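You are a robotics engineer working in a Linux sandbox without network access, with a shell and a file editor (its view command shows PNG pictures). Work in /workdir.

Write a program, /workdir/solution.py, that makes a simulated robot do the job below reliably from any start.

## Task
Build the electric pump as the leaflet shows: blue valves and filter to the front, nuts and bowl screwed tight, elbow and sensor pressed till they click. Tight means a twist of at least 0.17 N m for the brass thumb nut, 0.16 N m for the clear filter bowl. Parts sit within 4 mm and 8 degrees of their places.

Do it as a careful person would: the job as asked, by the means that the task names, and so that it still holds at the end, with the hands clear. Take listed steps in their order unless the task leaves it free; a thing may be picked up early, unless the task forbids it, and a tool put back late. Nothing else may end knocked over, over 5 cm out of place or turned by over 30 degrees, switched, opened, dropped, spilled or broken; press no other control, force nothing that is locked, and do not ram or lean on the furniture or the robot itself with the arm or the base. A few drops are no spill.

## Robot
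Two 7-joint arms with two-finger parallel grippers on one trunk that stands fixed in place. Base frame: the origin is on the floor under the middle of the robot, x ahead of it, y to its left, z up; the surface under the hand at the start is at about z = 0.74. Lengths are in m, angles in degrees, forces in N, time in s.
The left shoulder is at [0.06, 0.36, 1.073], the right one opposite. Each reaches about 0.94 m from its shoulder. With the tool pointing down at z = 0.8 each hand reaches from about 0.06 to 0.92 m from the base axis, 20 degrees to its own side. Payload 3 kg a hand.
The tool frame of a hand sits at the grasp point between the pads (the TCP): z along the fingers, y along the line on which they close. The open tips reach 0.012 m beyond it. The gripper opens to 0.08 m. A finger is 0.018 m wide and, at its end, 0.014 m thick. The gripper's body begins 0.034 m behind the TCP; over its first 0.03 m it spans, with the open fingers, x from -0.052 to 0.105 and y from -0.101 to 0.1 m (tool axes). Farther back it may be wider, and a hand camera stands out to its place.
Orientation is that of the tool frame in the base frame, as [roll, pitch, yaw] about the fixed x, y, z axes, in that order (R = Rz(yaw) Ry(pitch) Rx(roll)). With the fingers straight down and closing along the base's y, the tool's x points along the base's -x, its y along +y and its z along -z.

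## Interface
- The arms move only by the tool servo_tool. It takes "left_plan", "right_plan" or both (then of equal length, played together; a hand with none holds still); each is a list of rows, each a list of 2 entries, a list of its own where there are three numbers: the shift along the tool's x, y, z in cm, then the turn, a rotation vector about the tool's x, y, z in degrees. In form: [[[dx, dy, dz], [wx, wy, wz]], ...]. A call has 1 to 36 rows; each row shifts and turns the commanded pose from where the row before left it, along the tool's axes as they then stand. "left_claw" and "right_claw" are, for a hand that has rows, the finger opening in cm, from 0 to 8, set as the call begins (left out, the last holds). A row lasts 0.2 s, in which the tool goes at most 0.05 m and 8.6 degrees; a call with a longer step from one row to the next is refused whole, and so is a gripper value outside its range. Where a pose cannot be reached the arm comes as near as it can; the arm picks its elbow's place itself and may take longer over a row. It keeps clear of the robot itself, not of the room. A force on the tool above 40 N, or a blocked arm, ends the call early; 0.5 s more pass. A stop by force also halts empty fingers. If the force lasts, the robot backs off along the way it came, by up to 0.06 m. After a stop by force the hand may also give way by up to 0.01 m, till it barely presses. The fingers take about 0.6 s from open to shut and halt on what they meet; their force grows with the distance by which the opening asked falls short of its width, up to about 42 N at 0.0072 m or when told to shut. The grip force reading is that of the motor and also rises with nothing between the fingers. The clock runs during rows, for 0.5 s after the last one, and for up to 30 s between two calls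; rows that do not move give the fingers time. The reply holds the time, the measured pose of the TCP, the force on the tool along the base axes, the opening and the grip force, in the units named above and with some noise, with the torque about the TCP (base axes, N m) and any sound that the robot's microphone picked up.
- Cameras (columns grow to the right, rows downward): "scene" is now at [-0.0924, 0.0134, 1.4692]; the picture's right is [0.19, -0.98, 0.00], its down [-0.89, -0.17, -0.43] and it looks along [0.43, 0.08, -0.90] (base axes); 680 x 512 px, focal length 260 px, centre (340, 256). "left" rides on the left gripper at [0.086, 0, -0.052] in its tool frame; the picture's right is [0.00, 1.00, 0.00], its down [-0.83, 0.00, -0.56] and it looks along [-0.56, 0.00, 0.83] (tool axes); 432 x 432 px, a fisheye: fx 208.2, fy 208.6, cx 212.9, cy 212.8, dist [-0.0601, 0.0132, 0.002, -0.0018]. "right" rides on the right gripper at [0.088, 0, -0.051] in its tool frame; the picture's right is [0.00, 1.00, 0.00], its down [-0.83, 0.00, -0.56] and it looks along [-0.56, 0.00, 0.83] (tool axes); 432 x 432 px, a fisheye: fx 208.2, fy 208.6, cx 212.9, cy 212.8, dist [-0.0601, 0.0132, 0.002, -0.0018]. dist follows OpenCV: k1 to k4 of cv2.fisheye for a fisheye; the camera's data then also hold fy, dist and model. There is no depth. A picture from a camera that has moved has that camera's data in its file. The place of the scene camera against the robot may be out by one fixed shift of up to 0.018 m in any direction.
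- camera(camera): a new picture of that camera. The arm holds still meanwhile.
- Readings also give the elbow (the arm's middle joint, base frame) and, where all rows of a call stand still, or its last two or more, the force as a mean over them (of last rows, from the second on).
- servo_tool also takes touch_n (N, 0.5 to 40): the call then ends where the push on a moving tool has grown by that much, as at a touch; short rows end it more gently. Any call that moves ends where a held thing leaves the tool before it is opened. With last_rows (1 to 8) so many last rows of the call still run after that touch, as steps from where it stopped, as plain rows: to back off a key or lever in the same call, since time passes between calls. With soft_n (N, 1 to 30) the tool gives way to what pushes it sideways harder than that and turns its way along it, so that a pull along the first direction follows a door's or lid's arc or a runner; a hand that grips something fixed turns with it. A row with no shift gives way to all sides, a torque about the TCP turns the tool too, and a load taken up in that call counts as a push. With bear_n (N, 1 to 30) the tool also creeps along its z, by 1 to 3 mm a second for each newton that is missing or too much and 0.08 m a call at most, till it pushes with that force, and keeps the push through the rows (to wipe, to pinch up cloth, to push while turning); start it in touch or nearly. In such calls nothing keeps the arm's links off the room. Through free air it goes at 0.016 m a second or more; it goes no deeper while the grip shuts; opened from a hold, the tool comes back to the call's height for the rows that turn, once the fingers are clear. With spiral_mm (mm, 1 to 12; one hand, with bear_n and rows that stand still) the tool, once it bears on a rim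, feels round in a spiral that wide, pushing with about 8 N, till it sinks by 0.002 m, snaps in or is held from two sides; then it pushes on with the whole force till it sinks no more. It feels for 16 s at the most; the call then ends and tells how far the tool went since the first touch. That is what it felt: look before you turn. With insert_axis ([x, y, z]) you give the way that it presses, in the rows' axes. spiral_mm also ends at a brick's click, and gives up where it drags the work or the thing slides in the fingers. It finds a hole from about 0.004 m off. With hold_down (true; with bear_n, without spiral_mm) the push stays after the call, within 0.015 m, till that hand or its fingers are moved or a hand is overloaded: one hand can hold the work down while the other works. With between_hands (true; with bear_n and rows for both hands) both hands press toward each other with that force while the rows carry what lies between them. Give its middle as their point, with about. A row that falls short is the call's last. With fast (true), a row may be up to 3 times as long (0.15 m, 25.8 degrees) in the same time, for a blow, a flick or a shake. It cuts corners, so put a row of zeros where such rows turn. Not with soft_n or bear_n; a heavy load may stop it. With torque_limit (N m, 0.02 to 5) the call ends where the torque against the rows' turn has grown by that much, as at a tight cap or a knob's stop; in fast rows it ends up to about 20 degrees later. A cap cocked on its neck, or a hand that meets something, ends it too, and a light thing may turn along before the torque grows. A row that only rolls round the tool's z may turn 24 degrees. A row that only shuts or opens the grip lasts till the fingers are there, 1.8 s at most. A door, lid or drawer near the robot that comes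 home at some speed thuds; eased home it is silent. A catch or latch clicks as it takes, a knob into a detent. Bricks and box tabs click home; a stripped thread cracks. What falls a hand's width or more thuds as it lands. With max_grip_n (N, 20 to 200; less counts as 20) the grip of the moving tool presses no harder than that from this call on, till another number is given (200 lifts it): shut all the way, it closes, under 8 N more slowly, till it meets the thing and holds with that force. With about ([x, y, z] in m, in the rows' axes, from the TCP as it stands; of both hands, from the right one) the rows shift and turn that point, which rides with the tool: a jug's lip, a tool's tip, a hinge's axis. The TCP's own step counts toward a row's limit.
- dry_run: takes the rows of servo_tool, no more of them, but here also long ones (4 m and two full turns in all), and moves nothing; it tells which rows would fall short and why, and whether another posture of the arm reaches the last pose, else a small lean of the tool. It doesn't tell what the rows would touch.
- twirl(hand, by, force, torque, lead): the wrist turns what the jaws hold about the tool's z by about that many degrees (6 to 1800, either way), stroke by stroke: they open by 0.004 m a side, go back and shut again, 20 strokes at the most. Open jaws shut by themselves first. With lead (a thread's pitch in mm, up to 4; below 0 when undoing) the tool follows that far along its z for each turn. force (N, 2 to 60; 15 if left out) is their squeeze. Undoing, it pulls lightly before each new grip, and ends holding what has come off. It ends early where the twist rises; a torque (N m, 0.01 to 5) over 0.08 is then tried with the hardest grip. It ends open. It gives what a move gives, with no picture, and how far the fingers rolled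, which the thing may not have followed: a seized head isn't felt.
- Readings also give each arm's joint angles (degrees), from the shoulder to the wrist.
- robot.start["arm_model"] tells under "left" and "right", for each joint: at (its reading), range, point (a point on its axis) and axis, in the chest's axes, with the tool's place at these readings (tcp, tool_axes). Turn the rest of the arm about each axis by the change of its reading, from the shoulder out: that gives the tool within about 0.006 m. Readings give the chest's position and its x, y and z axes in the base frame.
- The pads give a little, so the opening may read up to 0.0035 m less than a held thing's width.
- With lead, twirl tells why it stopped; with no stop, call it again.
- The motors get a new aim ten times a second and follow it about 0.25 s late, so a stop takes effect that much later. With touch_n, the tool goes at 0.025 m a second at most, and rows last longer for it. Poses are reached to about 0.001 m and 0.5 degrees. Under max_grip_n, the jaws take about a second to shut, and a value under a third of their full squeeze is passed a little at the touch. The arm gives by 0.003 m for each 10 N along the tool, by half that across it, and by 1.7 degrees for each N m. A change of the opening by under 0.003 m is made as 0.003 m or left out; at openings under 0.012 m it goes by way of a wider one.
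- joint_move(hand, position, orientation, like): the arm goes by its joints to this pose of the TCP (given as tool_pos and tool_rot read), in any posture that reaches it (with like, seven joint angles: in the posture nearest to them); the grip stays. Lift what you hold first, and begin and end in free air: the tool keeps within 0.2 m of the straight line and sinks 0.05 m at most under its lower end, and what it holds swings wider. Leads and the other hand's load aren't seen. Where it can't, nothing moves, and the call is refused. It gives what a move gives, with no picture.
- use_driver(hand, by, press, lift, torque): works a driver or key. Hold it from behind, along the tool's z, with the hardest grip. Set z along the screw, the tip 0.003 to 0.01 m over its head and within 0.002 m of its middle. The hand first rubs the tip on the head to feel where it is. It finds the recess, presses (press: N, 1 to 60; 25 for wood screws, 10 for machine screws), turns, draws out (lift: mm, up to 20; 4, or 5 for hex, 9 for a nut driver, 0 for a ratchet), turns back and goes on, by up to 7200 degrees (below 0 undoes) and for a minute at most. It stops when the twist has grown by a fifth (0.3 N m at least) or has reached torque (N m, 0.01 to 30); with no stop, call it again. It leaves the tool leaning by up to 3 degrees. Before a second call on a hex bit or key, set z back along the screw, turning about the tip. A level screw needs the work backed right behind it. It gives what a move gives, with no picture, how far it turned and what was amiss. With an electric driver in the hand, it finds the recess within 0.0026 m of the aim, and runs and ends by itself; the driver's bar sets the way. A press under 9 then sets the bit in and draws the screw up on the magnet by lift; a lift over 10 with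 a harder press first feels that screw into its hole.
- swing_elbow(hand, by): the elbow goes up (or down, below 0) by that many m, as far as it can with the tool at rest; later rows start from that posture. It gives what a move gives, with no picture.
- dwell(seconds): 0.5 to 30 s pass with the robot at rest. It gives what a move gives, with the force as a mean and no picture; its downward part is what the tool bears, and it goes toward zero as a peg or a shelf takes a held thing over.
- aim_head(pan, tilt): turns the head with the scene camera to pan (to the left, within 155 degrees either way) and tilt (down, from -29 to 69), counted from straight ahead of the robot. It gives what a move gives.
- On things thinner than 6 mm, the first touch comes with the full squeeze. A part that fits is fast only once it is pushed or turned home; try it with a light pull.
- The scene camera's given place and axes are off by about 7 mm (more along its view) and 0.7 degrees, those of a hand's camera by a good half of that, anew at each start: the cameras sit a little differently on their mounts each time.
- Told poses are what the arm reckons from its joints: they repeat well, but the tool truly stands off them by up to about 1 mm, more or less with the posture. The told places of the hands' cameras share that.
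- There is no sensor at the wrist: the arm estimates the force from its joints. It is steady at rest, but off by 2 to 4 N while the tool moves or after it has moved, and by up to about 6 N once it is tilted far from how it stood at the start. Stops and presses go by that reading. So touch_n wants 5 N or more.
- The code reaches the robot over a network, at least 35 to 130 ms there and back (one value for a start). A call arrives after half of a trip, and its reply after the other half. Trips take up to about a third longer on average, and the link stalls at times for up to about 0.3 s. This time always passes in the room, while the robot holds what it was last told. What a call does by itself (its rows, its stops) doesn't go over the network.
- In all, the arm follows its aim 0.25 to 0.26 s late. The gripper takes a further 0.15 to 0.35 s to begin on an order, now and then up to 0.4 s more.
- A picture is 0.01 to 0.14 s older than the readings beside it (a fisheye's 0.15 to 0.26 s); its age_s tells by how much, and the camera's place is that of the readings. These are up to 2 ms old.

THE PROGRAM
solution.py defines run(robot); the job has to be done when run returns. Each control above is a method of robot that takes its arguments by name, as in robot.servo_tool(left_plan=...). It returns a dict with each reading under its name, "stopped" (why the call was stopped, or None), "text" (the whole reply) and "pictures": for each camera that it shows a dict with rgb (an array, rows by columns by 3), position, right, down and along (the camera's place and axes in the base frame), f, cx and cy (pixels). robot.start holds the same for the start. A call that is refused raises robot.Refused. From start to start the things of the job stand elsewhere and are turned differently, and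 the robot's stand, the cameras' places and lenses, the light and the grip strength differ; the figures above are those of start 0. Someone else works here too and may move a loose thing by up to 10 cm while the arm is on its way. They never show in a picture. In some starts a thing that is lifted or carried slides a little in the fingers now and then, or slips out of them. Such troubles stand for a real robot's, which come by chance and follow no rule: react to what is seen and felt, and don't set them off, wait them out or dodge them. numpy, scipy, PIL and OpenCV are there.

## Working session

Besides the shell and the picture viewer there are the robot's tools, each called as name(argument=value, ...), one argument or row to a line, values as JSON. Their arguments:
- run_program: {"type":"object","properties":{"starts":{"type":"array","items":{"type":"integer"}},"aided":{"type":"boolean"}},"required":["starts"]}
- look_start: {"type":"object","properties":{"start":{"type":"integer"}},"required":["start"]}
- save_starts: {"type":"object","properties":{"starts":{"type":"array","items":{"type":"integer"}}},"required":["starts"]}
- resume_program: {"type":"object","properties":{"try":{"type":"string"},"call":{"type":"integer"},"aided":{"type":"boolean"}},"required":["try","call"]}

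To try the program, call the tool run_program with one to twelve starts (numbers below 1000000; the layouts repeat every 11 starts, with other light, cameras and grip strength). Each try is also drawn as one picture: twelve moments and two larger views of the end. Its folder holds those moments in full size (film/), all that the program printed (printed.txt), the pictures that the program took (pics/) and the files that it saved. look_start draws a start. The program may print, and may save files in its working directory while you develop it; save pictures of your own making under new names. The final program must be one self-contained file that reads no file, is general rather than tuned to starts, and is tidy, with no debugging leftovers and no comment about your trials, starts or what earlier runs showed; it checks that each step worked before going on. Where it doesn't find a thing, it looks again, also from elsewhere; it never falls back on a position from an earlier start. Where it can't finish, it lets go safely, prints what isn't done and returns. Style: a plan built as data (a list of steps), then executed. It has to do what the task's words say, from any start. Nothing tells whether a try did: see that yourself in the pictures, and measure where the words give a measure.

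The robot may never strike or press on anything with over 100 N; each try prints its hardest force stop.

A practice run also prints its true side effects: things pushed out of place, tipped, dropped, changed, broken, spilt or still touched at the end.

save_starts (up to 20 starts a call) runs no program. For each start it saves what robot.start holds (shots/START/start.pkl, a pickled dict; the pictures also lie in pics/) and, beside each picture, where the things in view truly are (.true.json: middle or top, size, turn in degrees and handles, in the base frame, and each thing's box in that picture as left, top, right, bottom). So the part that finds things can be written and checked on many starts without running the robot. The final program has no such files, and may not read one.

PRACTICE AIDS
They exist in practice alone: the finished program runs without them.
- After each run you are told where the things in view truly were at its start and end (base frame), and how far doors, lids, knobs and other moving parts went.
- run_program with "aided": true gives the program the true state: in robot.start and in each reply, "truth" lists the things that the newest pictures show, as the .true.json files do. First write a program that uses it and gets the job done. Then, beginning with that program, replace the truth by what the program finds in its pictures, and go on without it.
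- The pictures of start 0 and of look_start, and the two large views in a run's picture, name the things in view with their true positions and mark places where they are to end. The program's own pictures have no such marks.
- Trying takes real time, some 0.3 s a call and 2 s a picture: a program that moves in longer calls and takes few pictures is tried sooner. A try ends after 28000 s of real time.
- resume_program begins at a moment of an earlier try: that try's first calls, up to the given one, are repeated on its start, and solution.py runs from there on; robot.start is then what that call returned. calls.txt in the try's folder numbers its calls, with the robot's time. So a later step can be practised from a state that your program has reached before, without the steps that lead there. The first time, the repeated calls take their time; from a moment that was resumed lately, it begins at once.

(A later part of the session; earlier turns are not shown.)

```bash
cd /workdir; cat src/i_job.py
```

```text
# ---------------------------------------------------------------- doing the job

# Places of the tool from which to look: x and y in the pump's frame, height over the table, yaw, opening.
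HIGH_VIEWS = {"left": [(-60, -40, 310, 15, 80), (60, -20, 310, 30, 40)],
              "right": [(380, -80, 310, 0, 80), (280, -60, 310, 20, 40)]}
BENCH_VIEWS = {"left": [(-380, -80, 225, 0, 25), (-230, -80, 225, 0, 80), (-80, -70, 225, -15, 50), (30, 40, 235, -20, 25)],
               "right": [(380, -90, 225, 10, 50), (230, -90, 225, 0, 25), (100, -70, 225, 15, 80),
                         (140, 60, 225, 35, 50), (290, 50, 225, 10, 25)]}
STAND_VIEWS = [(0, 0, 225, -100, 80), (0, 0, 225, 80, 80)]
# Where to begin the search: for the stand from the mat, for each arm's leaflet from the stand.
STAND_NEAR, LEAFLET_NEAR = (-240, -20, STAND_HEIGHT), {"left": (-279, 56, -STAND_HEIGHT), "right": (640, 50, -STAND_HEIGHT)}
# The force of a touch; how high a part may stay over its seat; how far it may be turned there, and be twisted at a time.
TOUCH, SEATED, ALIGNED, TWIST = 6, 2.5, 4, 24
# How many moves a step may take, and how often the whole job may come to a part that cannot be taken.
ATTEMPTS, DEAD_ENDS = 40, 6


class Hopeless(Exception):
    """There is nothing left to try."""


@dataclass
class Load:
    """A part in a hand: its pose in the tool's frame, the opening with which it was taken and where it is to go."""
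    arm: Arm
    kind: Kind
    held: np.ndarray
    opening: float
    transfer: Transfer
    setbacks: int = 0

    @property
    def points(self):
        return np.vstack([hand(self.opening), apply(self.held, self.kind.shape.skin[:, :3])])


class Job:
    """Carries out the steps, looking and feeling as it goes."""

    def __init__(self, robot):
        self.robot = robot
        self.arms = [Arm(robot, name) for name in ("left", "right")]
        self.bench = self.load = self.aim = None
        self.dead_ends = 0

    # ------------------------------------------------------------ getting about

    def park(self, arm):
        if distance(arm.tool, arm.parking) > 20:
            self.steer(arm, arm.parking)
        if abs(arm.upper_twist) > 25:
            arm.straighten()
            self.check_load()

    def travel(self, arm, goal, **options):
        self.park(next(other for other in self.arms if other is not arm))
        if arm.askew() and distance(arm.tool, goal) > 100:
            self.park(arm)
        self.steer(arm, goal, **options)
        if apply(inverse(self.bench.pump), arm.elbow)[0] < SIDE_WALL + 190:
            arm.raise_elbow()

    def steer(self, arm, goal, opening=None):
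        loaded = self.load and self.load.arm is arm
        points = self.load.points if loaded else hand(arm.opening, opening or arm.opening)
        terrain = self.bench.terrain()
        way = arm.route(goal, terrain, points)
        if way is None and arm.route(arm.parking, terrain, points) is None:
            arm.raise_elbow()
            self.check_load(arm.move(shift(40 * arm.inward(arm.tool) + 30 * Z) @ arm.tool, 3, touch_n=TOUCH + 2))
            way = arm.route(goal, terrain, points)
        if way is None:
            raise Trouble("there is no free way for the hand")
        stopped = arm.follow(way, opening=opening)
        if loaded:
            self.check_load(stopped)
        if stopped or distance(arm.tool, goal) > 12:
            self.retreat(arm)
            raise Trouble(f"the hand did not arrive: {stopped}")

    def retreat(self, arm):
        """Lifts the hand clear of the bench, toward its own side if it will not go straight up, and sets the joints right."""
        clear = self.bench.pump[2, 3] + 200
        arm.raise_elbow()
        self.rise(arm, 320, touch_n=20)
        if arm.tool[2, 3] < clear:
            arm.move(shift(120 * unit((arm.parking - arm.tool)[:3, 3])) @ arm.tool, 5, touch_n=TOUCH + 2)
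            self.rise(arm, 320, touch_n=20)
        if arm.tool[2, 3] > clear:
            arm.straighten()
        self.check_load()

    def sink(self, arm, height, step=2):
        """Lowers the tool gently to the height; tells whether it touched something."""
        stopped = arm.move(raised(arm.tool, height - arm.tool[2, 3]), step, touch_n=TOUCH)
        self.check_load(stopped)
        return bool(stopped)

    def rise(self, arm, height, **options):
        """Lifts the tool, slowly at first."""
        goal = arm.above(arm.tool, height)
        ease = raised(arm.tool, min(20, goal[2, 3] - arm.tool[2, 3]))
        return arm.follow(arm.between(arm.tool, ease, 5) + arm.between(ease, goal, 15), **options)

    # ------------------------------------------------------------ looking

    def tour(self, arm, views):
        """Pictures from the places, or from as near to them as the arm comes."""
        pictures = []
        for x, y, height, yaw, opening in views:
            goal = shift(apply(self.bench.pump, (x, y, height - STAND_HEIGHT))) @ turn(Z, yaw) @ DOWN
            goals = np.array([shift(pull * arm.inward(goal)) @ goal for pull in range(0, 240, 15)])
            goals = goals[arm.slack(goals) > 8]
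            if len(goals):
                with contextlib.suppress(Trouble):
                    self.travel(arm, goals[0], opening=opening)
                    pictures.append(arm.look())
        return pictures

    def look_aside(self, arm, tool, opening=None):
        """A picture, in a list, from a little to one side of the tool's pose."""
        across = unit(np.cross(tool[:3, 1], Z))
        for ahead, aside in itertools.product((45, 0, -45), (50, -50)):
            goal = shift(ahead * across + aside * tool[:3, 1] + 15 * Z) @ tool
            if arm.slack(goal) > 3 and self.bench.terrain().room(hand(opening or arm.opening), goal) >= 8:
                with contextlib.suppress(Trouble):
                    self.travel(arm, goal, opening=opening)
                    return [arm.look()]
        return []

    def find_bench(self):
        """Finds the mat with the head's camera."""
        mat = find_mat(Picture(self.robot.start["pictures"]["scene"], Eye()))
        for pan, tilt in itertools.product((0, -25, 25), (60, 45)):
            if mat is None:
                for arm in self.arms:
                    arm.move(arm.parking)
                self.robot.aim_head(pan=pan, tilt=tilt)
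                mat = find_mat(Picture(self.robot.camera(camera="scene")["pictures"]["scene"], Eye()))
        if mat is None:
            raise Hopeless("the mat with the parts is not to be seen")
        self.bench = Bench(mat @ shift(STAND_NEAR), mat, PLAN)

    def find_stand(self, arm):
        """Finds the motor stand, looking along the bench for it if need be."""
        bench = self.bench
        for aside in (0, -120, 120, -240):
            bench.pump = bench.mat @ shift(STAND_NEAR) @ shift(aside, 0, 0)
            pictures = self.first_look(arm)
            score, bench.pump = locate(pictures, STAND, bench.pump, 110, range(-12, 13, 4))
            if score > FAIR:
                return pictures
        raise Hopeless("the motor stand is not to be seen")

    def first_look(self, arm):
        pictures = self.tour(arm, HIGH_VIEWS[arm.name])
        if not pictures:
            raise Hopeless(f"the {arm.name} hand cannot get over the bench")
        find_pads(pictures)
        learn_cast(pictures, self.bench.mat)
        return pictures

    def survey(self):
        """Looks over the bench, learns how the hands' cameras sit and finds the parts."""
        self.find_bench()
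        bench, (left, right), pictures = self.bench, self.arms, {}
        for arm in self.arms:
            views = self.find_stand(arm) if arm is left else self.first_look(arm)
            screens = [(STAND, bench.pump)]
            bench.leaflets.append(locate(views, LEAFLET, bench.pump @ shift(LEAFLET_NEAR[arm.name]), 90, range(-18, 19, 3), screens)[1])
            pictures[arm] = views + self.tour(arm, BENCH_VIEWS[arm.name] + STAND_VIEWS * (arm is left))
        bench.mat = locate(pictures[right][:2], MAT, bench.mat, 45, range(-6, 7, 2), screens)[1]
        bench.pump, bench.mat = calibrate(pictures[left] + pictures[right], bench.pump, bench.mat)
        bench.mat_home = bench.mat
        for views in pictures.values():
            learn_cast(views, bench.mat)
        bench.update(pictures[left] + pictures[right])

    def look_round(self, arm, place):
        """Looks for missing parts round a place."""
        x, y, _ = apply(inverse(self.bench.pump), place)
        views = [(x + dx, np.clip(y + dy, -200, 70), 215, yaw, 60) for dx, dy, yaw in ((-60, -60, -15), (60, -60, 15), (0, 50, 0))]
        self.bench.update(self.tour(arm, views), place, 260)

    def search(self, kind):
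        """Looks over the whole bench for a missing part, from other places each time."""
        for dx, dy, spin in ((0, 0, 0), (-60, -40, 30), (60, 30, -30)):
            for arm in sorted(self.arms, key=lambda arm: -distance(arm.tool, arm.parking)):
                views = [(x + dx, y + dy, height - 15, yaw + spin, opening) for x, y, height, yaw, opening in BENCH_VIEWS[arm.name]]
                pictures = self.tour(arm, views)
                self.bench.update(pictures, np.mean([p.camera[:3, 3] for p in pictures] or [arm.shoulder], axis=0), 450)
                if any(part.kind is kind for part in self.bench.loose):
                    return True
            self.bench.refuted.clear()
        return False

    # ------------------------------------------------------------ taking and setting down

    def fetch(self, step):
        """Takes a part for the step, or does what has to be done before one can be taken."""
        bench = self.bench
        if not any(part.kind is step.kind for part in bench.loose) and not self.search(step.kind):
            raise Hopeless(f"no {step.kind.name} is to be found")
        part, move = choose(bench, self.arms, step)
        if move is None:
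            bench.loose.remove(part)
            self.forget_setbacks()
            self.dead_ends += 1
            raise (Trouble if self.dead_ends < DEAD_ENDS else Hopeless)(f"there is no way to take the {part.kind.name}")
        if part is None:
            self.slide_mat(move)
        elif isinstance(move, Slide):
            self.slide(part, move)
        else:
            self.grasp(part, move)
            self.check_load(self.rise(move.arm, 25))

    def approach(self, arm, part, tool, opening):
        """Brings the hand over the tool's pose and looks closely at the part and its neighbours."""
        bench, hover, place = self.bench, arm.above(tool, HOVER), part.centre
        self.aim = arm, tool
        pictures = self.look_aside(arm, hover, opening)
        self.travel(arm, hover, opening=opening)
        pictures.append(arm.look())
        bench.review(pictures, part, closely=True)
        bench.update(pictures, place, 170, done=part)
        if part not in bench.loose:
            if not any(other.kind is part.kind for other in bench.loose):
                self.look_round(arm, place)
            raise Trouble(f"the {part.kind.name} is no longer there")

    def recheck(self, arm, part, planned, tool, *openings):
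        """Makes sure that the tool's pose, as the close look has it, is still much like the planned one and has room."""
        if (distance(tool, planned) > 10 or swerve(tool, planned) > 8 or arm.slack(tool) < -3
                or self.bench.terrain(part).hits(hand(*openings), tool)):
            raise Trouble(f"the {part.kind.name} lies otherwise than it seemed")

    def descend(self, arm, part, tool, beyond=0):
        """Lowers the empty hand to the tool's pose at the part; to be sure of the ground, it may feel for it beyond."""
        part.views = []
        arm.move(raised(tool, arm.tool[2, 3] - tool[2, 3]), 5)
        for height, pace in ((18, 4), (-beyond, 2), (0, 2)):
            if arm.tool[2, 3] > tool[2, 3] + height + 1.5:
                arm.move(raised(tool, height), pace, touch_n=TOUCH + 1)
        if arm.tool[2, 3] > tool[2, 3] + SEATED:
            arm.setbacks.append(tool)
            self.rise(arm, HOVER)
            raise Trouble(f"the fingers met something on their way to the {part.kind.name}")

    def drag(self, arm, way, force):
        row = row_between(arm.tool, shift(way / (ROWS_PER_CALL - 6)) @ arm.tool)
        arm.bear([STILL] * 6 + [row] * (ROWS_PER_CALL - 6), force)
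        self.rise(arm, HOVER)

    def slide(self, part, slide):
        arm, place = slide.arm, part.centre
        self.approach(arm, part, slide.tool, slide.opening)
        tool = shift(part.centre - place) @ slide.tool
        self.recheck(arm, part, slide.tool, tool, slide.opening)
        self.descend(arm, part, tool, beyond=4)
        self.drag(arm, slide.way, 5)
        pose = slid(part, slide.way, self.bench.terrain(part))
        part.pose = shift(slide.way) @ part.pose if pose is None else pose
        if self.bench.on_mat(part):
            self.follow_mat(arm, slide.way)

    def slide_mat(self, slide):
        arm, height = slide.arm, slide.tool[2, 3]
        self.travel(arm, arm.above(slide.tool, HOVER), opening=0)
        self.sink(arm, height + 12, 4) or self.sink(arm, height - 5, 1.5)
        if arm.tool[2, 3] > height + 4:
            self.look_round(arm, slide.tool[:3, 3])
            raise Trouble("the fingers met something on their way to the mat")
        self.drag(arm, slide.way, 12)
        self.follow_mat(arm, slide.way)

    def follow_mat(self, arm, way=0 * X):
        """Sees where the mat is after it may have been drawn along the way, or pushed about."""
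        bench = self.bench
        x, y, _ = apply(inverse(bench.pump), bench.mat[:3, 3])
        pictures = self.tour(arm, [(x, y - 90, 290, 0, 80), (x, y - 40, 290, 30, 80)])
        if pictures:
            reach, screens = np.linalg.norm(way) / 2 + 40, [(STAND, bench.pump)]
            self.bench = bench.with_mat(locate(pictures, MAT, shift(way / 2) @ bench.mat, reach, range(-12, 13, 3), screens)[1])

    def put_back_mat(self):
        with contextlib.suppress(self.robot.Refused):
            self.follow_mat(self.arms[1])
        for _ in range(4):
            way = (self.bench.mat_home - self.bench.mat)[:3, 3]
            slide = np.linalg.norm(way) > 15 and choose_mat_slide(self.bench, self.arms, way)
            if slide:
                with contextlib.suppress(Trouble, self.robot.Refused):
                    self.slide_mat(slide)

    def grasp(self, part, transfer):
        arm, planned, terrain = transfer.arm, transfer.start @ transfer.grip, self.bench.terrain(part)
        room = min(2, terrain.room(fingers(transfer.width + TAKING_GAP), planned))
        gap = next((g for g in (18, 14, 10) if terrain.room(fingers(transfer.width + g), planned) >= room), TAKING_GAP)
        opening = min(transfer.width + gap, WIDEST)
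        self.approach(arm, part, planned, opening)
        start = nearest_likeness(part.kind, part.pose, transfer.start)
        tool = start @ transfer.grip
        ground, lying = terrain.height(apply(tool, fingers(opening))).min(), abs(start[2, 2]) < 0.5
        low = part.centre[2] - ground < (9 if lying else 4.1)
        self.recheck(arm, part, planned, tool, transfer.width, opening)
        self.descend(arm, part, tool, beyond=(3 + 2 * lying) * low)
        self.shut(part, start, transfer)

    def shut(self, part, pose, transfer):
        """Shuts the fingers on the part, which has this pose."""
        arm, opening = transfer.arm, transfer.arm.opening
        halted = all(arm.servo([STILL], opening=0)["stopped"] for _ in range(3))
        if halted or not -4 < arm.opening - transfer.width < 2:
            arm.servo([STILL], opening=opening)
            self.rise(arm, HOVER)
            part.misses += 1
            if part.misses > 1:
                self.bench.forget(part)
            if self.bench.on_mat(part):
                self.follow_mat(arm)
            raise Trouble(f"the fingers missed the {part.kind.name}")
        held = inverse(arm.tool) @ pose
        held[1, 3] = inverse(transfer.grip)[1, 3]
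        self.bench.loose.remove(part)
        self.load = Load(arm, part.kind, held, arm.opening, transfer)

    def check_load(self, stopped=None):
        """Makes sure that the part is still in the fingers; if not, looks for it."""
        load = self.load
        if load and ("left the tool" in (stopped or "") or load.arm.opening < load.opening - 5):
            self.load, place = None, load.arm.tool[:3, 3]
            self.bench.refuted.clear()
            self.rise(load.arm, HOVER)
            self.look_round(load.arm, place)
            raise Trouble(f"the {load.kind.name} slipped out of the fingers")

    def bring(self, height):
        """Carries the part to so high over its goal, sees how it is held and returns the tool's pose at the goal."""
        load, arm, end = self.load, self.load.arm, self.load.transfer.end
        self.aim = arm, end @ inverse(load.held)
        self.travel(arm, arm.above(end @ inverse(load.held), height))
        load.held = see_held(arm.look(), load.kind, load.held)
        tool = end @ inverse(load.held)
        if arm.slack(tool) < -2 or self.bench.terrain().hits(hand(load.opening + LEAVING_GAP), raised(tool, 3)):
            load.transfer = None
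            raise Trouble(f"the {load.kind.name} has turned in the fingers")
        self.check_load(arm.move(raised(tool, max(arm.tool[2, 3] - tool[2, 3], height - 8)), 5))
        return tool

    def release(self):
        """Opens the fingers, lifts the hand and returns the part, which is loose again."""
        load, self.load = self.load, None
        part = Part(load.kind, load.arm.tool @ load.held)
        self.bench.loose.append(part)
        load.arm.servo([STILL] * 2, opening=max(load.arm.opening, load.opening + LEAVING_GAP + 1.5))
        self.rise(load.arm, HOVER)
        return part

    def find_rest(self):
        """Chooses where to set the part down with the grip that the hand has on it."""
        load, terrain = self.load, self.bench.terrain()
        grips = Grips(inverse(load.held)[None], np.array([load.opening + 1]), np.zeros(1))
        for poses in way_stations(self.bench, load.kind, [load.arm]):
            cost, end = Station(load.arm, grips, np.vstack([likenesses(load.kind, p) for p in poses]), terrain).best(0)
            if end is not None:
                return Transfer(cost, load.arm, grips.poses[0], grips.widths[0], None, end)
        pose = load.arm.tool @ load.held
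        low = raised(pose, -apply(load.arm.tool, load.points)[:, 2].min())
        place = next(self.bench.spots(load.kind, [load.arm], 1))
        return Transfer(0, load.arm, grips.poses[0], grips.widths[0], None, shift(place - (*pose[:2, 3], 0)) @ low)

    def set_down(self):
        load = self.load
        load.transfer = load.transfer or self.find_rest()
        tool = self.bring(HOVER)
        self.sink(load.arm, tool[2, 3] + 12, 4) or self.sink(load.arm, tool[2, 3] - 8, 1.5)
        self.release()

    # ------------------------------------------------------------ fitting

    def seat(self, step):
        return self.bench.pump @ shift(step.seat)

    def feel(self, arm, radius):
        """Bears down lightly and feels round for the hole; tells whether the part is caught in it."""
        stopped = arm.bear([STILL] * 2, 10, spiral_mm=radius)
        self.check_load(stopped)
        return "two sides" in (stopped or "")

    def insert(self, step):
        """Lowers the part into its seat, feeling for the way in wherever it stays too high."""
        load, arm, centre = self.load, self.load.arm, step.kind.shape.centre
        drop = round(apply(load.transfer.end, centre)[2] - apply(self.seat(step), centre)[2], 1)
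        sure = -np.inf if step.thread else drop + min(SEATED, 0.7 * step.leeway)
        for radius in (4, 6, 8):
            tool = self.bring(step.entry - drop + 18)
            home, caught = tool[2, 3] - drop, False
            self.check_load(arm.move(raised(tool, step.entry - drop + 3), 3, touch_n=TOUCH))
            touched = arm.move(raised(tool, 0 if drop else -8), 2, touch_n=TOUCH)
            self.check_load(touched)
            first = arm.tool[2, 3]
            for _ in range(3):
                height = arm.tool[2, 3] - home
                if not touched or height < sure:
                    break
                caught = self.feel(arm, radius)
                if not drop + SEATED < arm.tool[2, 3] - home < height - 1:
                    break
                touched = self.sink(arm, home + (drop or -8))
            if (arm.tool[2, 3] - home < min(drop + step.leeway, step.entry + (1 if caught else -SEATED))
                    or caught and first - arm.tool[2, 3] > step.entry / 2 + 0.8):
                return
            self.check_load(self.rise(arm, 12))
        load.transfer = None
        raise Trouble(f"the {step.kind.name} does not find its way in")

    def screw(self, step):
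        """Turns the part down till it is tight; takes it off again if the thread does not run."""
        arm, thread, rolled = self.load.arm, step.thread, 0
        turns = 360 * thread.length / thread.pitch
        while rolled < 1.7 * turns:
            reply = arm.read(self.robot.twirl(hand=arm.name, by=min(1800, 1.7 * turns), force=30, torque=thread.torque, lead=thread.pitch))
            rolled += max(reply["fingers rolled"], 100)
            if "twist" in (reply["stopped"] or ""):
                if rolled > 0.6 * turns:
                    return
                break
        arm.read(self.robot.twirl(hand=arm.name, by=-min(1800, rolled + 180), force=30, lead=-thread.pitch))
        arm.servo([STILL], opening=0)
        self.check_load(self.rise(arm, 25, touch_n=15))
        raise Trouble(f"the thread of the {step.kind.name} does not run")

    def press(self, step):
        """Presses the part till it clicks, or till a light pull shows that it is fast."""
        arm = self.load.arm
        for force in (20, 30):
            if not arm.latched:
                arm.bear([STILL] * 8, force)
        if not arm.latched:
            arm.move(raised(arm.tool, -12), 0.5, touch_n=36)
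        if not arm.latched:
            arm.bear([STILL] * 8, 1)
            if not arm.move(raised(arm.tool, 8), 1, touch_n=12):
                raise Trouble(f"the {step.kind.name} does not click")
            arm.bear([STILL] * 8, 20)
            arm.latched = True

    def inspect(self, arm, part, step):
        """How the part sits after the hand has let go of it: in its seat, unless it is clearly seen higher up."""
        kind, seat = step.kind, self.seat(step)
        views, screens = [arm.look()] + self.look_aside(arm, arm.tool), self.bench.screens(seat[:3, 3], part)
        spins = range(0, 360 // kind.turns, 10) if step.click else [0]
        lifts = np.vstack([square(1, 1) + Z * height for height in np.arange(4.5, step.entry + 3, 1.5)])
        _, low = max((scan(views, kind.shape, seat @ turn(Z, spin), square(1, 1), screens) for spin in spins), key=lambda r: r[0])
        seated, high = (settle(views, kind, pose, screens) for pose in (low, scan(views, kind.shape, low, lifts, screens)[1]))
        return high if high.merit > seated.merit + 0.08 else seated

    def confirm(self, part, seen, transfer):
        """Makes sure that the part is in its seat; if it does not show well there, that it is not near it or where it was taken."""
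        bench, step = self.bench, transfer.step
        offset = seen.pose[:3, 3] - self.seat(step)[:3, 3]
        if seen.score < step.shows:
            bench.forget(part)
            for place in (part.centre, transfer.start[:3, 3]):
                if bench.missing()[step.kind]:
                    self.look_round(transfer.arm, place)
            if seen.score < HOPELESS - 0.05 or not bench.missing()[step.kind]:
                raise Trouble(f"the {step.kind.name} did not stay in its seat")
            bench.loose.append(part)
        elif seen.score > FAIR and not step.click and max(offset[2] - min(step.leeway, 4), np.hypot(*offset[:2]) - 3.5) > 1.5:
            part.pose = seen.pose
            raise Trouble(f"the {step.kind.name} does not sit right")

    def click_in(self, step):
        """Presses the part home, but not before it is seen to point the right way: it can hardly be turned afterwards."""
        arm, transfer, seat, tool = self.load.arm, self.load.transfer, self.seat(step), self.load.arm.tool
        for may_twist in [True] * 4 + [False] * 3:
            part = self.release()
            seen = self.inspect(arm, part, step)
            if not arm.latched:
                self.confirm(part, seen, transfer)
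            part.pose = nearest_likeness(step.kind, seen.pose, transfer.end)
            error = heading((inverse(transfer.end) @ part.pose)[:3, 0])
            if abs(error) > TWIST and not arm.latched:
                raise Trouble(f"the {step.kind.name} points the wrong way")
            twist = np.clip(error, -TWIST, TWIST) if may_twist and abs(error) > ALIGNED + 3 * arm.latched else 0
            if arm.latched and not twist:
                return
            way = [seat @ turn(Z, twist * t) @ inverse(seat) @ tool for t in np.linspace(0.5, -0.5, 11)]
            self.travel(arm, arm.above(way[0], HOVER))
            self.descend(arm, part, way[0])
            self.shut(part, part.pose, transfer)
            if twist:
                arm.follow(way[1:], torque_limit=0.8)
            else:
                self.press(step)
        raise Trouble(f"the {step.kind.name} does not stay clicked in")

    def fit(self, step):
        """Fits the part that the hand holds, makes sure that it sits and returns it."""
        arm, transfer, seat = self.load.arm, self.load.transfer, self.seat(step)
        arm.latched = False
        self.insert(step)
        if step.click:
            try:
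                self.click_in(step)
            except Trouble:
                if self.load or not arm.latched:
                    raise
            part = next(p for p in self.bench.loose if p.kind is step.kind)
        elif step.thread:
            self.screw(step)
            part, seat = self.release(), raised(seat, -step.thread.length)
        else:
            part = self.release()
            self.confirm(part, self.inspect(arm, part, step), transfer)
        part.pose = seat
        return part

    # ------------------------------------------------------------ step by step

    def carry_out(self, step):
        self.forget_setbacks()
        for _ in range(ATTEMPTS):
            goal, self.aim = self.load and self.load.transfer and self.load.transfer.step, None
            try:
                if self.load is None:
                    self.fetch(step)
                elif goal is None:
                    self.set_down()
                elif goal is step:
                    return self.bench.build_in(self.fit(step))
                else:
                    self.fit(goal)
            except (Trouble, self.robot.Refused) as trouble:
                print(f"{step.name}: {trouble}")
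                self.note_setback()
        raise Hopeless("too many setbacks")

    def note_setback(self):
        """Sees to it that what has gone wrong is not tried the same way for ever."""
        if self.aim:
            arm, tool = self.aim
            arm.setbacks.append(tool)
        if self.load:
            self.load.setbacks += 1
            if self.load.setbacks > 1:
                self.load.transfer = None

    def forget_setbacks(self):
        for arm in self.arms:
            arm.setbacks.clear()

    def withdraw(self):
        """Sets down what is still held, puts the mat back and takes the hands away."""
        for _ in range(3):
            with contextlib.suppress(Trouble, self.robot.Refused):
                if self.load:
                    self.load.transfer = None
                    self.set_down()
        with contextlib.suppress(Trouble, self.robot.Refused):
            if self.load:
                self.sink(self.load.arm, self.bench.pump[2, 3] - STAND_HEIGHT)
                self.release()
        if self.bench:
            self.put_back_mat()
            for arm in self.arms * 2:
                with contextlib.suppress(Trouble, self.robot.Refused):
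                    self.park(arm)


def run(robot):
    job, steps = Job(robot), collections.deque(PLAN)
    try:
        job.survey()
        while steps:
            job.carry_out(steps[0])
            steps.popleft()
    except Exception as reason:
        print(f"Stopped: {reason}.  Not done: {'; '.join(step.name for step in steps)}.")
    else:
        print("The pump is built.")
    job.withdraw()
```

```bash
cd /workdir; export OMP_NUM_THREADS=1 OPENBLAS_NUM_THREADS=1; grep -n "swing_elbow\|joint_move" dev/mock.py; cat dev/t_plan.py | head -40; cat src/e_arm.py
```

```text
"""plans all steps on a layout with a kinematic stand-in and perfect sight"""
from util import *
import os, sol, time, sys, mock, io, contextlib
NAMES={k.name:k for k in KINDS.values()}
def go(s):
    rob=mock.Mock(0); job=Job(rob); cal=pickle.load(open(f'cal/{s}.pk','rb'))
    T=pickle.load(open(f'../runs/013_start{s}/T.pkl','rb'))
    b=job.bench=Bench(cal['pump'],cal['mat'],PLAN); b.leaflets=cal['leaf']
    b.loose=[Part(NAMES[n],p,sc) for n,p,sc in pickle.load(open(f'cal/{s}_found.pk','rb'))]
    for p in b.loose:
        t=[t for t in T if kind_of(t) is p.kind and np.linalg.norm(np.array(t['centre'])*1000-p.centre)<12]
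        if t and t[0]['tilt']==0 and p.kind is not SENSOR and p.kind is not ELBOW: p.pose=pose_of(t[0]); p.pose[2,3]=t[0]['foot_top_z'][0]*1000+b.pump[2,3]-841
        elif t and t[0]['tilt']==101:
            r=resting_poses(p.kind,101,0); p.pose=shift(*t[0]['centre'][:2],0)@shift(*(np.array(t[0]['centre'][:2])*999),b.mat[2,3]+8)@r[(s*5)%12]
    Arm.look=lambda self:None; Job.search=lambda *a:False; Bench.review=lambda *a,**k:None; Bench.update=lambda *a,**k:None; sol.see_held=lambda p,k,h:h
    Job.inspect=lambda self,arm,part,step:(self.look_aside(arm,arm.tool),Part(step.kind,self.bench.pump@shift(step.seat)))[1]
    out=[]; g0=Job.grasp; sv=rob.servo_tool
    class J(Job):
        def slide(self,part,sl):
            out.append('SLIDE %s %s %s c%.0f lean %.0f'%(part.kind.name,sl.arm.name,(sl.way@b.pump[:3,:2]).round(),sl.cost,angle_between(sl.tool[:3,2],-Z))); Job.slide(self,part,sl)
        def grasp(self,part,tr):
            arm=tr.arm; rob.width=tr.width; a,e=tr.start@tr.grip,tr.end@tr.grip
            out.append('%s%s%.0f(%.0f,%.0f)%s'%(part.kind.name.split()[-1][:3],arm.name[0].upper(),tr.cost,angle_between(a[:3,2],-Z),angle_between(e[:3,2],-Z),'' if tr.step in PLAN else '>%s'%apply(inverse(b.pump),tr.end[:3,3])[:2].round()))
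            g0(self,part,tr)
        def insert(self,step):
            Job.insert(self,step); a=self.load.arm
            if not step.drop: a.move(raised(a.tool,8))
        def set_down(self):
            e=self.load.transfer.end if self.load.transfer else None; Job.set_down(self)
            if e is not None: self.bench.loose[-1].pose=e
        def slide_mat(self,sl):
            out.append('MAT %s %s'%(sl.arm.name,sl.way.round())); Job.slide_mat(self,sl)
        def follow_mat(self,arm,way=0*X): self.bench=self.bench.with_mat(shift(way)@self.bench.mat)
    job.__class__=J
    def servo(**a):
        for h in ('left','right'):
            if a.get(h+'_claw')==0: a[h+'_claw']=rob.width/10-.1
        r=sv(**a); r['heard']='snap' if a.get('bear_n',0)>=20 else None; r['stopped']=None
        for arm in job.arms: r[arm.name+'_elbow']=[0,0,2]
        return r


# ---------------------------------------------------------------- arms

UPPER_ARM, FOREARM, FOREARM_CRANK, WRIST_OFFSET, HAND_LENGTH = 326.6, 392.8, 12.1, 88, 207
ROW_SHIFT, ROW_TURN, ROWS_PER_CALL = 45, 8, 36
TRAVEL_HEIGHT, ARM_ROOM = 50, 5
STILL = [[0, 0, 0], [0, 0, 0]]
# Where a hand waits, seen from its shoulder, and the joint angles that it is to have there.
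PARKING, PARKING_JOINTS = (275, 0, 305), (0, -39, 0, 108, 0, 111, 0)


def row_between(a, b):
    step = inverse(a) @ b
    return [(step[:3, 3] / 10).tolist(), rotvec(step).tolist()]


Posture = collections.namedtuple("Posture", "slack wrist outward forearm elbow twist")


class Arm:
    """One arm: its readings, its reach and its moves."""

    def __init__(self, robot, name):
        self.robot, self.name, self.eye = robot, name, Eye()
        model = robot.start["arm_model"][name]
        self.shoulder = (np.array(model["point"][0]) + robot.start["chest position"]) * 1000
        sense = -np.sign(np.dot(model["axis"][6], model["tool_axes"][2]))
        self.twist_range = sorted(sense * np.array(model["range"][6]))
        self.parking = shift(self.shoulder + PARKING) @ DOWN
        self.latched, self.setbacks = False, []
        self.read(robot.start)

    def read(self, reply):
        self.tool = shift(np.array(reply[self.name + "_tool_pos"]) * 1000)
        self.tool[:3, :3] = Rotation.from_euler("xyz", reply[self.name + "_tool_rot"], degrees=True).as_matrix()
        self.opening = reply[self.name + "_width"] * 1000
        self.elbow = np.array(reply[self.name + "_elbow"]) * 1000
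        self.upper_twist = reply[self.name + "_joint angles"][2]
        return self.hear(reply)

    def hear(self, reply):
        """Keeps track of whether the last sound was that of a part snapping in or of one popping out."""
        snap, pop = (str(reply.get("heard")).rfind(sound) for sound in ("snap", "pop"))
        self.latched = self.latched if snap == pop else snap > pop
        return reply

    def look(self):
        reply = self.hear(self.robot.camera(camera=self.name))
        return Picture(reply["pictures"][self.name], self.eye, self.tool, self.opening)

    def posture(self, tools):
        """How the arm stands for tool poses when its elbow is up, and the slack that is left to the joints."""
        x, z = tools[..., :3, 0], tools[..., :3, 2]
        flange = tools[..., :3, 3] - HAND_LENGTH * z
        forearm = unit(flange - self.shoulder)
        for _ in range(6):
            outward = unit(forearm - z * (forearm * z).sum(-1, keepdims=True))
            wrist = flange - WRIST_OFFSET * outward
            span = np.linalg.norm(wrist - self.shoulder, axis=-1, keepdims=True)
            line = (wrist - self.shoulder) / span
            up = unit(Z - line * line[..., 2:])
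            slope = np.arccos(np.clip((FOREARM ** 2 + span ** 2 - UPPER_ARM ** 2) / (2 * FOREARM * span), -1, 1))
            forearm = line * np.cos(slope + np.radians(FOREARM_CRANK)) - up * np.sin(slope + np.radians(FOREARM_CRANK))
        elbow = wrist - FOREARM * (line * np.cos(slope) - up * np.sin(slope))
        low, high = self.twist_range
        middle = (low + high) / 2
        twist = np.degrees(np.arctan2((np.cross(outward, x) * z).sum(-1), -(outward * x).sum(-1)))
        twist = (twist - middle + 180) % 360 - 180 + middle
        bend = angle_between(forearm, z)
        roll = angle_between(np.cross(forearm, z), np.cross(line, -up))
        to_other_shoulder = np.linalg.norm(wrist - self.shoulder * (1, -1, 1), axis=-1)
        slack = np.min([UPPER_ARM + FOREARM - 4 - span[..., 0], span[..., 0] - 260, to_other_shoulder - 240,
                        bend - 10, 165 - bend, 120 - roll, twist - low - 6, high - 6 - twist], axis=0)
        return Posture(slack, wrist, outward, forearm, elbow, twist)

    def slack(self, tools):
        return self.posture(tools).slack

    def inward(self, tool):
        """The level direction from a pose to where the arm reaches with most ease."""
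        return unit((self.shoulder + 520 * X - tool[:3, 3]) * (1, 1, 0))

    def askew(self):
        """Whether the joints have strayed far from the posture that is reckoned with."""
        return abs(self.upper_twist) > 65 or self.droop() > 60

    def droop(self):
        return self.posture(self.tool).elbow[2] - self.elbow[2]

    def raise_elbow(self):
        if self.droop() > 30:
            with contextlib.suppress(self.robot.Refused):
                self.read(self.robot.swing_elbow(hand=self.name, by=float(self.droop()) / 1000))

    def straighten(self):
        """Goes by the joints to the parking place and its posture."""
        angles = Rotation.from_matrix(self.parking[:3, :3]).as_euler("xyz", degrees=True)
        with contextlib.suppress(self.robot.Refused):
            self.read(self.robot.joint_move(hand=self.name, position=(self.parking[:3, 3] / 1000).tolist(),
                                            orientation=angles.tolist(), like=list(PARKING_JOINTS)))

    def unease(self, tools, slack):
        """The cost of tool poses near the joints' limits, and of those like one that has had setbacks."""
        alike = [(np.linalg.norm(tools[:, :3, 3] - p[:3, 3], axis=1) < 25) & ((tools[:, :3, :3] * p[:3, :3]).sum((1, 2)) > 2.7)
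                 for p in self.setbacks]
        failures = np.sum(alike, axis=0)
        return np.where((slack > 0) & (failures < 4), 0.1 * np.maximum(0, 15 - slack) + 2 * failures, np.inf)

    def links(self, tool):
        """Points on the wrist and the forearm.  The right arm is the mirror image of the left."""
        posture = self.posture(tool)
        hinge = np.cross(tool[:3, 2], posture.outward)
        return posture.wrist + np.vstack([points @ [axis, np.sign(self.shoulder[1]) * hinge, np.cross(axis, hinge)]
                                          for points, axis in ((WRIST, posture.outward), (SLEEVE, posture.forearm))])

    def between(self, a, b, step=ROW_SHIFT, angle=ROW_TURN):
        """The poses on the way from a to b.  A long way turns as the last joint allows."""
        leans = [swing(-Z, p[:3, 2]) for p in (a, b)]
        spins = [heading(-(inverse(lean) @ p)[:3, 0]) for lean, p in zip(leans, (a, b))]
        bearings = [heading(p[:3, 3] - self.shoulder) for p in (a, b)]
        short = swerve(a, b) < 20 and abs(bearings[1] - bearings[0]) < 20
        wanted = 0 if short else np.diff(self.posture(np.array([a, b])).twist + bearings)[0]
        spin = (spins[1] - spins[0] - wanted + 180) % 360 - 180 + wanted
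        first, last = rotvec(leans[0]), rotvec(leans[1])
        n = int(max(distance(a, b) / step, (abs(spin) + np.linalg.norm(last - first)) / angle)) + 1
        return [shift(a[:3, 3] + t * (b[:3, 3] - a[:3, 3])) @ turn(first + t * (last - first))
                @ turn(Z, spins[0] + t * spin) @ DOWN for t in np.arange(1, n + 1) / n]

    def servo(self, rows, opening=None, **options):
        options[self.name + "_plan"] = rows
        if opening is not None:
            options[self.name + "_claw"] = float(np.clip(opening, 0, 80)) / 10
        return self.read(self.robot.servo_tool(**options))

    def bear(self, rows, force, **options):
        """Plays the rows while pushing straight down; tells why it stopped, or None."""
        return self.servo(rows, bear_n=force, insert_axis=(-self.tool[2, :3]).tolist(), **options)["stopped"]

    def follow(self, poses, **options):
        """Moves through the poses; tells why it stopped, or None."""
        while poses:
            poses = self.between(self.tool, poses[0], ROW_SHIFT + 4, ROW_TURN + 0.5) + poses[1:]
            way, poses = [self.tool] + poses[:ROWS_PER_CALL], poses[ROWS_PER_CALL:]
            stopped = self.servo([row_between(a, b) for a, b in zip(way, way[1:])], **options)["stopped"]
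            if stopped:
                return stopped
            if distance(self.tool, way[-1]) > 15 or swerve(self.tool, way[-1]) > 4:
                return "the arm fell short"
        return None

    def move(self, goal, step=ROW_SHIFT, **options):
        return self.follow(self.between(self.tool, goal, step), **options)

    def above(self, pose, height):
        """The pose raised by the height, or by as much of it as is in reach."""
        poses = np.array([raised(pose, lift) for lift in np.linspace(0, height, 8)])
        slack = self.slack(poses)
        return poses[np.minimum.accumulate(slack) >= min(0, slack[0])][-1]

    def route(self, goal, terrain, points):
        """A way up, across and down to the goal that keeps the points (tool frame) clear; None if there is none."""
        def clear(poses, margin, points=points):
            return all(apply(p, points)[:, 2].min() > terrain.table + TRAVEL_HEIGHT and terrain.keeps(margin, points, p).all()
                       and terrain.keeps(max(margin, ARM_ROOM), self.links(p)).all() for p in poses)

        def exits(pose, margin):
            """Places straight above the pose, each with the next clear place from there, which lies nearer by a wall."""
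            column = np.array([raised(pose, lift) for lift in range(0, 300, 15)])
            column = column[np.minimum.accumulate(self.slack(column)) > floor]
            roomy = points[terrain.keeps(margin, points, column[-1])]
            for corner in column if len(roomy) else ():
                ahead = itertools.takewhile(lambda p: clear([p], margin, roomy), (shift(-x * X) @ corner for x in range(0, 60, 8)))
                yield from itertools.islice(((corner, p) for p in ahead if clear([p], margin)), 1)

        start = self.tool
        floor = min(0, self.slack(start), self.slack(goal)) - 2
        toward = unit(((start + goal)[:3, 3] / 2 - self.shoulder) * (1, 1, 0))
        for margin in (14, 8, 5, 2):
            ends = [list(exits(pose, margin)) for pose in (start, goal)]
            for detour, level in itertools.product((False, True), np.arange(780, 1150, 25)) if all(ends) else ():
                (up, first), (down, last) = (min(end, key=lambda pair: abs(pair[0][2, 3] - level)) for end in ends)
                stops = [first, last]
                if detour:
                    middle = self.between(first, last, 15)
                    spin = turn(Z, heading(-middle[len(middle) // 2][:3, 0]))
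                    stops.insert(1, shift(*(self.shoulder + 540 * toward)[:2], level) @ spin @ DOWN)
                pairs = list(zip(stops, stops[1:]))
                legs = [self.between(start, up, 25), *(self.between(a, b) for a, b in pairs), self.between(down, goal, 25)]
                if (self.slack(np.vstack(legs)).min() > floor and clear(np.vstack(legs[1:-1]), margin)
                        and all(clear(self.between(a, b, margin + 2, margin / 3), margin) for a, b in pairs)):
                    legs[1:1] = [self.between(up, first, 15)] * (distance(up, first) > 1)
                    legs[-1:-1] = [self.between(last, down, 15)] * (distance(last, down) > 1)
                    return [pose for leg in legs for pose in leg + leg[-1:] * (len(leg) > 1)]
        return None
```

```bash
cd /workdir; cat src/g_bench.py; cat dev/t_det.py
```

```text
# ---------------------------------------------------------------- what is known of the bench

class Bench:
    """The places of the furnishings and of the parts, as far as they have been seen."""

    def __init__(self, pump, mat, steps):
        self.pump, self.mat, self.mat_home, self.leaflets = pump, mat, mat, []
        self.kit = collections.Counter(step.kind for step in steps)
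        self.seats = [(step.kind, seat) for step in steps for seat in (step.seat, *step.spares)]
        self.loose, self.built, self.refuted = [], [], []

    def missing(self):
        return self.kit - collections.Counter(p.kind for p in self.loose + self.built)

    def things(self, *but):
        return [(STAND, self.pump), (MAT, self.mat)] + [p.thing for p in self.loose + self.built if p not in but]

    def terrain(self, *but):
        return Terrain(self.pump, self.things(*but) + [(LEAFLET_ROOM, pose) for pose in self.leaflets])

    def on_mat(self, part):
        return (np.abs(apply(inverse(self.mat), part.centre)[:2]) < np.divide(MAT_SIZE, 2)).all()

    def with_mat(self, pose):
        """The bench after the mat has gone to the pose with all that lies on it."""
        bench, move = copy.copy(self), pose @ inverse(self.mat)
        bench.mat, bench.loose = pose, [replace(p, pose=move @ p.pose, views=[]) if self.on_mat(p) else p for p in self.loose]
        return bench

    def screens(self, place=None, but=None):
        """The things that may hide something near the place."""
        things = self.things(but) + [(LEAFLET, pose) for pose in self.leaflets]
        return [(shape, pose) for shape, pose in things
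                if place is None or np.linalg.norm(apply(pose, shape.centre) - place) < shape.radius + 110]

    def surfaces(self, places):
        """The tops on which a part may lie, from the table up: their heights and how far inside them the places are."""
        stack = max([self.pump[2, 3]] + [p.pose[2, 3] + p.kind.holds[0].z[1] for p in self.built if p.kind.holds[0].length])
        tops = [(raised(self.pump, -STAND_HEIGHT), (1e4, 1e4)), (raised(self.mat, MAT_HEIGHT), MAT_SIZE),
                (self.mat @ shift(RAILS), (16, 16)), (raised(self.pump, -80), (140, 84)),
                (raised(self.pump, stack - self.pump[2, 3]), (104, 56))]
        return [(top[2, 3], (np.divide(size, 2) - np.abs(apply(inverse(top), places)[..., :2])).min(-1)) for top, size in tops]

    def levels(self, kind, place):
        """The heights on which a part of this kind may rest at the place."""
        if any(np.linalg.norm(apply(inverse(self.mat), place)[:2] - at) < 6 for _, _, at in CUPS):
            return [self.mat[2, 3] + CUP_FLOOR]
        levels = []
        for height, inside in self.surfaces(place):
            if inside > -12:
                levels = [*levels, height] if inside < 12 else [height]
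        seats = [apply(self.pump, seat) for other, seat in self.seats if other is kind]
        return levels + [seat[2] for seat in seats if np.linalg.norm((seat - place)[:2]) < 8]

    def cells(self):
        """A grid of places on the bench's surfaces, and which of them the walls and leaflets leave free."""
        grid = np.meshgrid(np.arange(-560, 560, CELL), np.arange(TABLE_FRONT - 5, BACK_WALL, CELL), [0])
        cells = apply(self.pump, np.stack(grid, -1)[:, :, 0])
        for height, inside in self.surfaces(cells):
            cells[inside > 0, 2] = height
        bare = Terrain(self.pump, [(LEAFLET_ROOM, pose) for pose in self.leaflets])
        return cells, bare.height(cells, 3) < bare.table + 1

    def review(self, pictures, part, closely=False):
        """Looks for a loose part where it was last seen, and forgets it if it is not there."""
        screens = self.screens(part.centre, part)
        views = best_views(pictures, part.centre, screens, 4)
        if not views:
            return
        now = self.match_again(views, part, screens, closely)
        if closely and part.views and now.score > POOR and np.linalg.norm((now.centre - part.centre)[:2]) < 7:
            views += part.views[:4]
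            now = self.match_again(views, now, screens, closely)
        rivals = {p.kind for p in self.loose if p.kind.paints == part.kind.paints} - {part.kind} if closely else ()
        for kind in rivals:
            if identify(views, kind, part.centre, self.levels(kind, part.centre), screens).merit > now.merit + 0.07:
                self.loose = [p for p in self.loose if p.kind is not kind or p.score > PLAIN]
                now.score = 0
        if now.score < POOR:
            self.forget(part)
        elif closely or len(views) > 1:
            part.pose, part.score, part.views = now.pose, now.score, views * closely

    def match_again(self, views, part, screens, thoroughly):
        """The part fitted to the views as it lay; tried in all the ways in which it can lie if that fits badly, or if so asked."""
        now = settle(views, part.kind, part.pose, screens)
        if thoroughly or now.score < FAIR:
            anew = identify(views, part.kind, part.centre, self.levels(part.kind, part.centre), screens)
            return anew if anew.merit > now.merit - 0.08 else now
        return now

    def forget(self, part):
        self.loose.remove(part)
        self.refuted.append(part)

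    def is_refuted(self, kind, place):
        return any(p.kind is kind and np.linalg.norm((p.centre - place)[:2]) < 8 for p in self.refuted)

    def build_in(self, part):
        self.loose.remove(part)
        self.built.append(part)

    def update(self, pictures, focus=None, reach=np.inf, done=None):
        """Checks the loose parts within reach of the focus against the pictures and finds the missing ones there."""
        focus = self.pump[:3, 3] if focus is None else focus
        for part in [p for p in self.loose if p is not done and np.linalg.norm((p.centre - focus)[:2]) < 0.7 * reach]:
            self.review(pictures, part)
        for large in (True, False):
            wanted = {kind: n for kind, n in self.missing().items() if (kind.shape.radius > 40) == large}
            if wanted:
                cells, usable = self.cells()
                usable &= np.linalg.norm((cells - focus)[..., :2], axis=-1) < reach
                if large or not self.built:
                    usable &= cells[..., 2] < self.pump[2, 3] - 1
                self.detect(pictures, wanted, cells, usable, FAINT if reach > 300 else FAIR)

    def vacant(self, kind, place):
        column = place + np.outer(range(2, 30, 4), Z)
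        taken = any(p.kind.shape.meets(apply(inverse(p.pose), column)) for p in self.loose + self.built)
        return not taken and not self.is_refuted(kind, place)

    def detect(self, pictures, wanted, cells, usable, least):
        """Adds to the loose parts the best matches for the wanted kinds (with their numbers) on the usable cells."""
        guesses = []
        for kind, places in likely_places(pictures, wanted, cells, usable, self.screens()).items():
            rivals = sum(n for other, n in wanted.items() if other.paints[0] == kind.paints[0])
            places = list(itertools.islice((p for p in places if self.vacant(kind, p[1])), rivals + 2))
            for merit, place in places:
                screens = self.screens(place)
                views = best_views(pictures, place + Z * 17, screens, 4)
                if views and merit > 0.3 * places[:rivals][-1][0]:
                    part = identify(views, kind, place, self.levels(kind, place), screens)
                    if POOR < part.score < PLAIN and np.linalg.norm((part.centre - place)[:2]) > 0.3 * kind.shape.radius + 3:
                        part = better(part, identify(views, kind, part.centre, self.levels(kind, part.centre), screens))
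                    guesses.append(part)
        for part in sorted(guesses, key=lambda p: -p.score):
            if part.score > least and self.missing()[part.kind] and not self.is_refuted(part.kind, part.centre) and self.has_room(part):
                self.loose.append(part)

    def has_room(self, part):
        """Whether the part can be where it seems to be: not in a leaflet, nor in another part unless it shows well in a seat."""
        seated = part.score > GOOD and any(kind is part.kind and distance(part.pose, self.pump @ shift(seat)) < 9
                                                   for kind, seat in self.seats)
        return not (any(LEAFLET_ROOM.meets(apply(inverse(pose), [part.centre])) for pose in self.leaflets)
                    or any(overlap(part, p) for p in self.loose + [p for p in self.built if p.kind is part.kind or not seated]))

    def spots(self, kind, arms, count):
        """Free level places on which to set a part down, those first that the arms reach best."""
        terrain, (cells, usable) = self.terrain(), self.cells()
        places = cells[::4, ::4][usable[::4, ::4]]
        room = terrain.level_radius(places) - kind.shape.radius
        far = np.max([np.linalg.norm((places - arm.shoulder)[:, :2], axis=1) for arm in arms], axis=0)
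        merit = np.minimum(room, 55) - 0.3 * np.maximum(far - 680, 0) - 0.02 * np.linalg.norm(places - self.pump[:3, 3], axis=1)
        merit[(room < 6) | (np.abs(terrain.height(places) - places[:, 2]) > 1)] = -np.inf
        for _ in range(count):
            if merit.max() > -np.inf:
                place = places[merit.argmax()]
                merit[np.linalg.norm(places - place, axis=1) < 70] = -np.inf
                yield place
from util import *
import sys, time
def go(s):
    cal=pickle.load(open(f'cal/{s}.pk','rb')); T=[t for t in pickle.load(open(f'../runs/013_start{s}/T.pkl','rb')) if kind_of(t)]
    b=Bench(cal['pump'],cal['mat'],PLAN); b.leaflets=cal['leaf']; P=survey(s); t0=time.process_time(); b.update(P); out=[]
    for p in b.loose:
        t=min(T,key=lambda t:np.linalg.norm(np.array(t['centre'])*1000-p.centre)); e=np.linalg.norm(np.array(t['centre'])*1000-p.centre); tilt=angle_between(p.pose[:3,2],Z)
        if p.kind.two_faced: tilt=min(tilt,180-tilt); t=dict(t,tilt=min(t['tilt'],180-t['tilt']))
        if kind_of(t) is not p.kind or e>3.5 or abs(tilt-t['tilt'])>8 or t['tilt']>0: out.append(f"{p.kind.name}{'' if kind_of(t) is p.kind else '='+t['name']} e{e:.0f} tilt {tilt:.0f}/{t['tilt']} s{p.score:.2f}")
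    print(s%11,'cpu %.0f'%(time.process_time()-t0),'missing',[k.name for k in b.missing()],out,flush=True)
    pickle.dump([(p.kind.name,p.pose,p.score) for p in b.loose],open(f'cal/{s}_found.pk','wb'))
if __name__=='__main__':
    import multiprocessing as mp
    with mp.Pool(2) as P: P.map(go,[308+int(a) for a in sys.argv[1:]] or range(308,319),1)
```

```bash
cd /workdir; export OMP_NUM_THREADS=1 OPENBLAS_NUM_THREADS=1; cat dev/mock.py | head -60; tail -15 dev/t_plan.py; sed -i 's/^\( *\)seated = part.score > GOOD and any(kind is part.kind and distance(part.pose, self.pump @ shift(seat)) < 9$/&/; s/^                                                   for kind, seat in self.seats)$/                                           for kind, seat in self.seats)/' src/g_bench.py; grep -n -A1 "seated = " src/g_bench.py; cp -r dev/cal /tmp/cal_bak; cd dev; (time timeout 400 python3 t_det.py 0 5 8 9) 2>&1 | tail
```

```text
"""kinematic stand-in for the robot, to shake out code paths"""
import sys, json, pickle, numpy as np, runpy, os
from scipy.spatial.transform import Rotation as Rot
class Mock:
    class Refused(Exception): pass
    def __init__(s, k):
        s.start = pickle.load(open(f'/workdir/shots/{k}/start.pkl', 'rb')); s.state = {a: b for a, b in s.start.items() if a not in ('pictures',)}
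        s.truth = []
        for c in ('scene', 'left', 'right'):
            for t in json.load(open(f'/workdir/shots/{k}/pics/000_{c}.true.json'))['things']:
                if not any(t['centre'] == u['centre'] for u in s.truth): s.truth.append(t)
        s.start['truth'] = s.truth; s.rows = 0; s.calls = 0
    def servo_tool(s, **a):
        s.calls += 1
        for h in ('left', 'right'):
            if h + '_plan' not in a: continue
            p = np.array(s.state[h + '_tool_pos']); R = Rot.from_euler('xyz', s.state[h + '_tool_rot'], degrees=True)
            assert 1 <= len(a[h + '_plan']) <= 36
            for d, w in a[h + '_plan']:
                if np.linalg.norm(d) > 5 or (np.linalg.norm(w) > 8.6 and not (np.linalg.norm(w[:2]) < 1e-6 and abs(w[2]) <= 24)): raise s.Refused(f'{d} {w}')
                p = p + R.apply(np.array(d) / 100); R = R * Rot.from_rotvec(w, degrees=True); s.rows += 1
            s.state[h + '_tool_pos'] = p.tolist(); s.state[h + '_tool_rot'] = R.as_euler('xyz', degrees=True).tolist()
            if h + '_claw' in a: s.state[h + '_width'] = a[h + '_claw'] / 100
        s.state['t'] = round(s.rows * .2 + s.calls * .7, 1)
        return dict(s.state, text='')
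    def camera(s, camera): return dict(pictures={camera: s.start['pictures'][camera]}, truth=s.truth)
    def twirl(s, **a): return dict(s.state, text='tight')
    def aim_head(s, **a): return dict(s.state, text="")
    def dwell(s, **a): return dict(s.state, text='')
if __name__ == '__main__':
    os.makedirs('/tmp/mock', exist_ok=True); os.chdir('/tmp/mock')
    runpy.run_path('/workdir/solution.py')['run'](Mock(int(sys.argv[1])))
    t0=time.process_time()
    for st in PLAN:
        if not any(p.kind is st.kind for p in job.bench.loose): out.append('NO '+st.name); continue
        t=time.process_time(); f=io.StringIO()
        with contextlib.redirect_stdout(f):
            try: job.carry_out(st)
            except Hopeless as e: out.append('HOPELESS '+st.name); job.load=None
        if os.environ.get("V"): print(s%11, st.name, "%.0f"%(time.process_time()-t), out[-3:], f.getvalue()[-200:], flush=True)
        if f.getvalue(): out.append(str(collections.Counter(f.getvalue().strip().split('\n'))))
        if time.process_time()-t>10: out.append('cpu%.0f'%(time.process_time()-t))
    job.withdraw()
    print(s%11,'cpu %.0f'%(time.process_time()-t0),'t',rob.state['t'],' '.join(out),flush=True)
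if __name__=='__main__':
    import multiprocessing as mp
    with mp.Pool(2,maxtasksperchild=1) as P: P.map(go,[308+int(a) for a in sys.argv[1:]] or range(308,319),1)
144:        seated = part.score > GOOD and any(kind is part.kind and distance(part.pose, self.pump @ shift(seat)) < 9
145-                                           for kind, seat in self.seats)
5 cpu 48 missing [] ['hub e2 tilt 30/33 s0.66', 'filter e5 tilt 0/0 s0.64', 'bearing e2 tilt 20/24 s0.41']
0 cpu 52 missing [] ['piston e4 tilt 0/0 s0.85', 'sensor=white hose elbow e52 tilt 0/90 s0.64', 'blue valve e2 tilt 101/101 s0.60', 'elbow e3 tilt 90/90 s0.55']
9 cpu 44 missing [] ['sensor=white hose elbow e66 tilt 0/0 s0.66', 'red valve e0 tilt 101/101 s0.59']
8 cpu 51 missing [] ['red valve e2 tilt 0/101 s0.67', 'sensor=brass thumb nut e66 tilt 0/0 s0.65', 'elbow=red outlet valve e72 tilt 90/0 s0.50']

real	1m40.747s
user	3m15.487s
sys	0m0.362s
```

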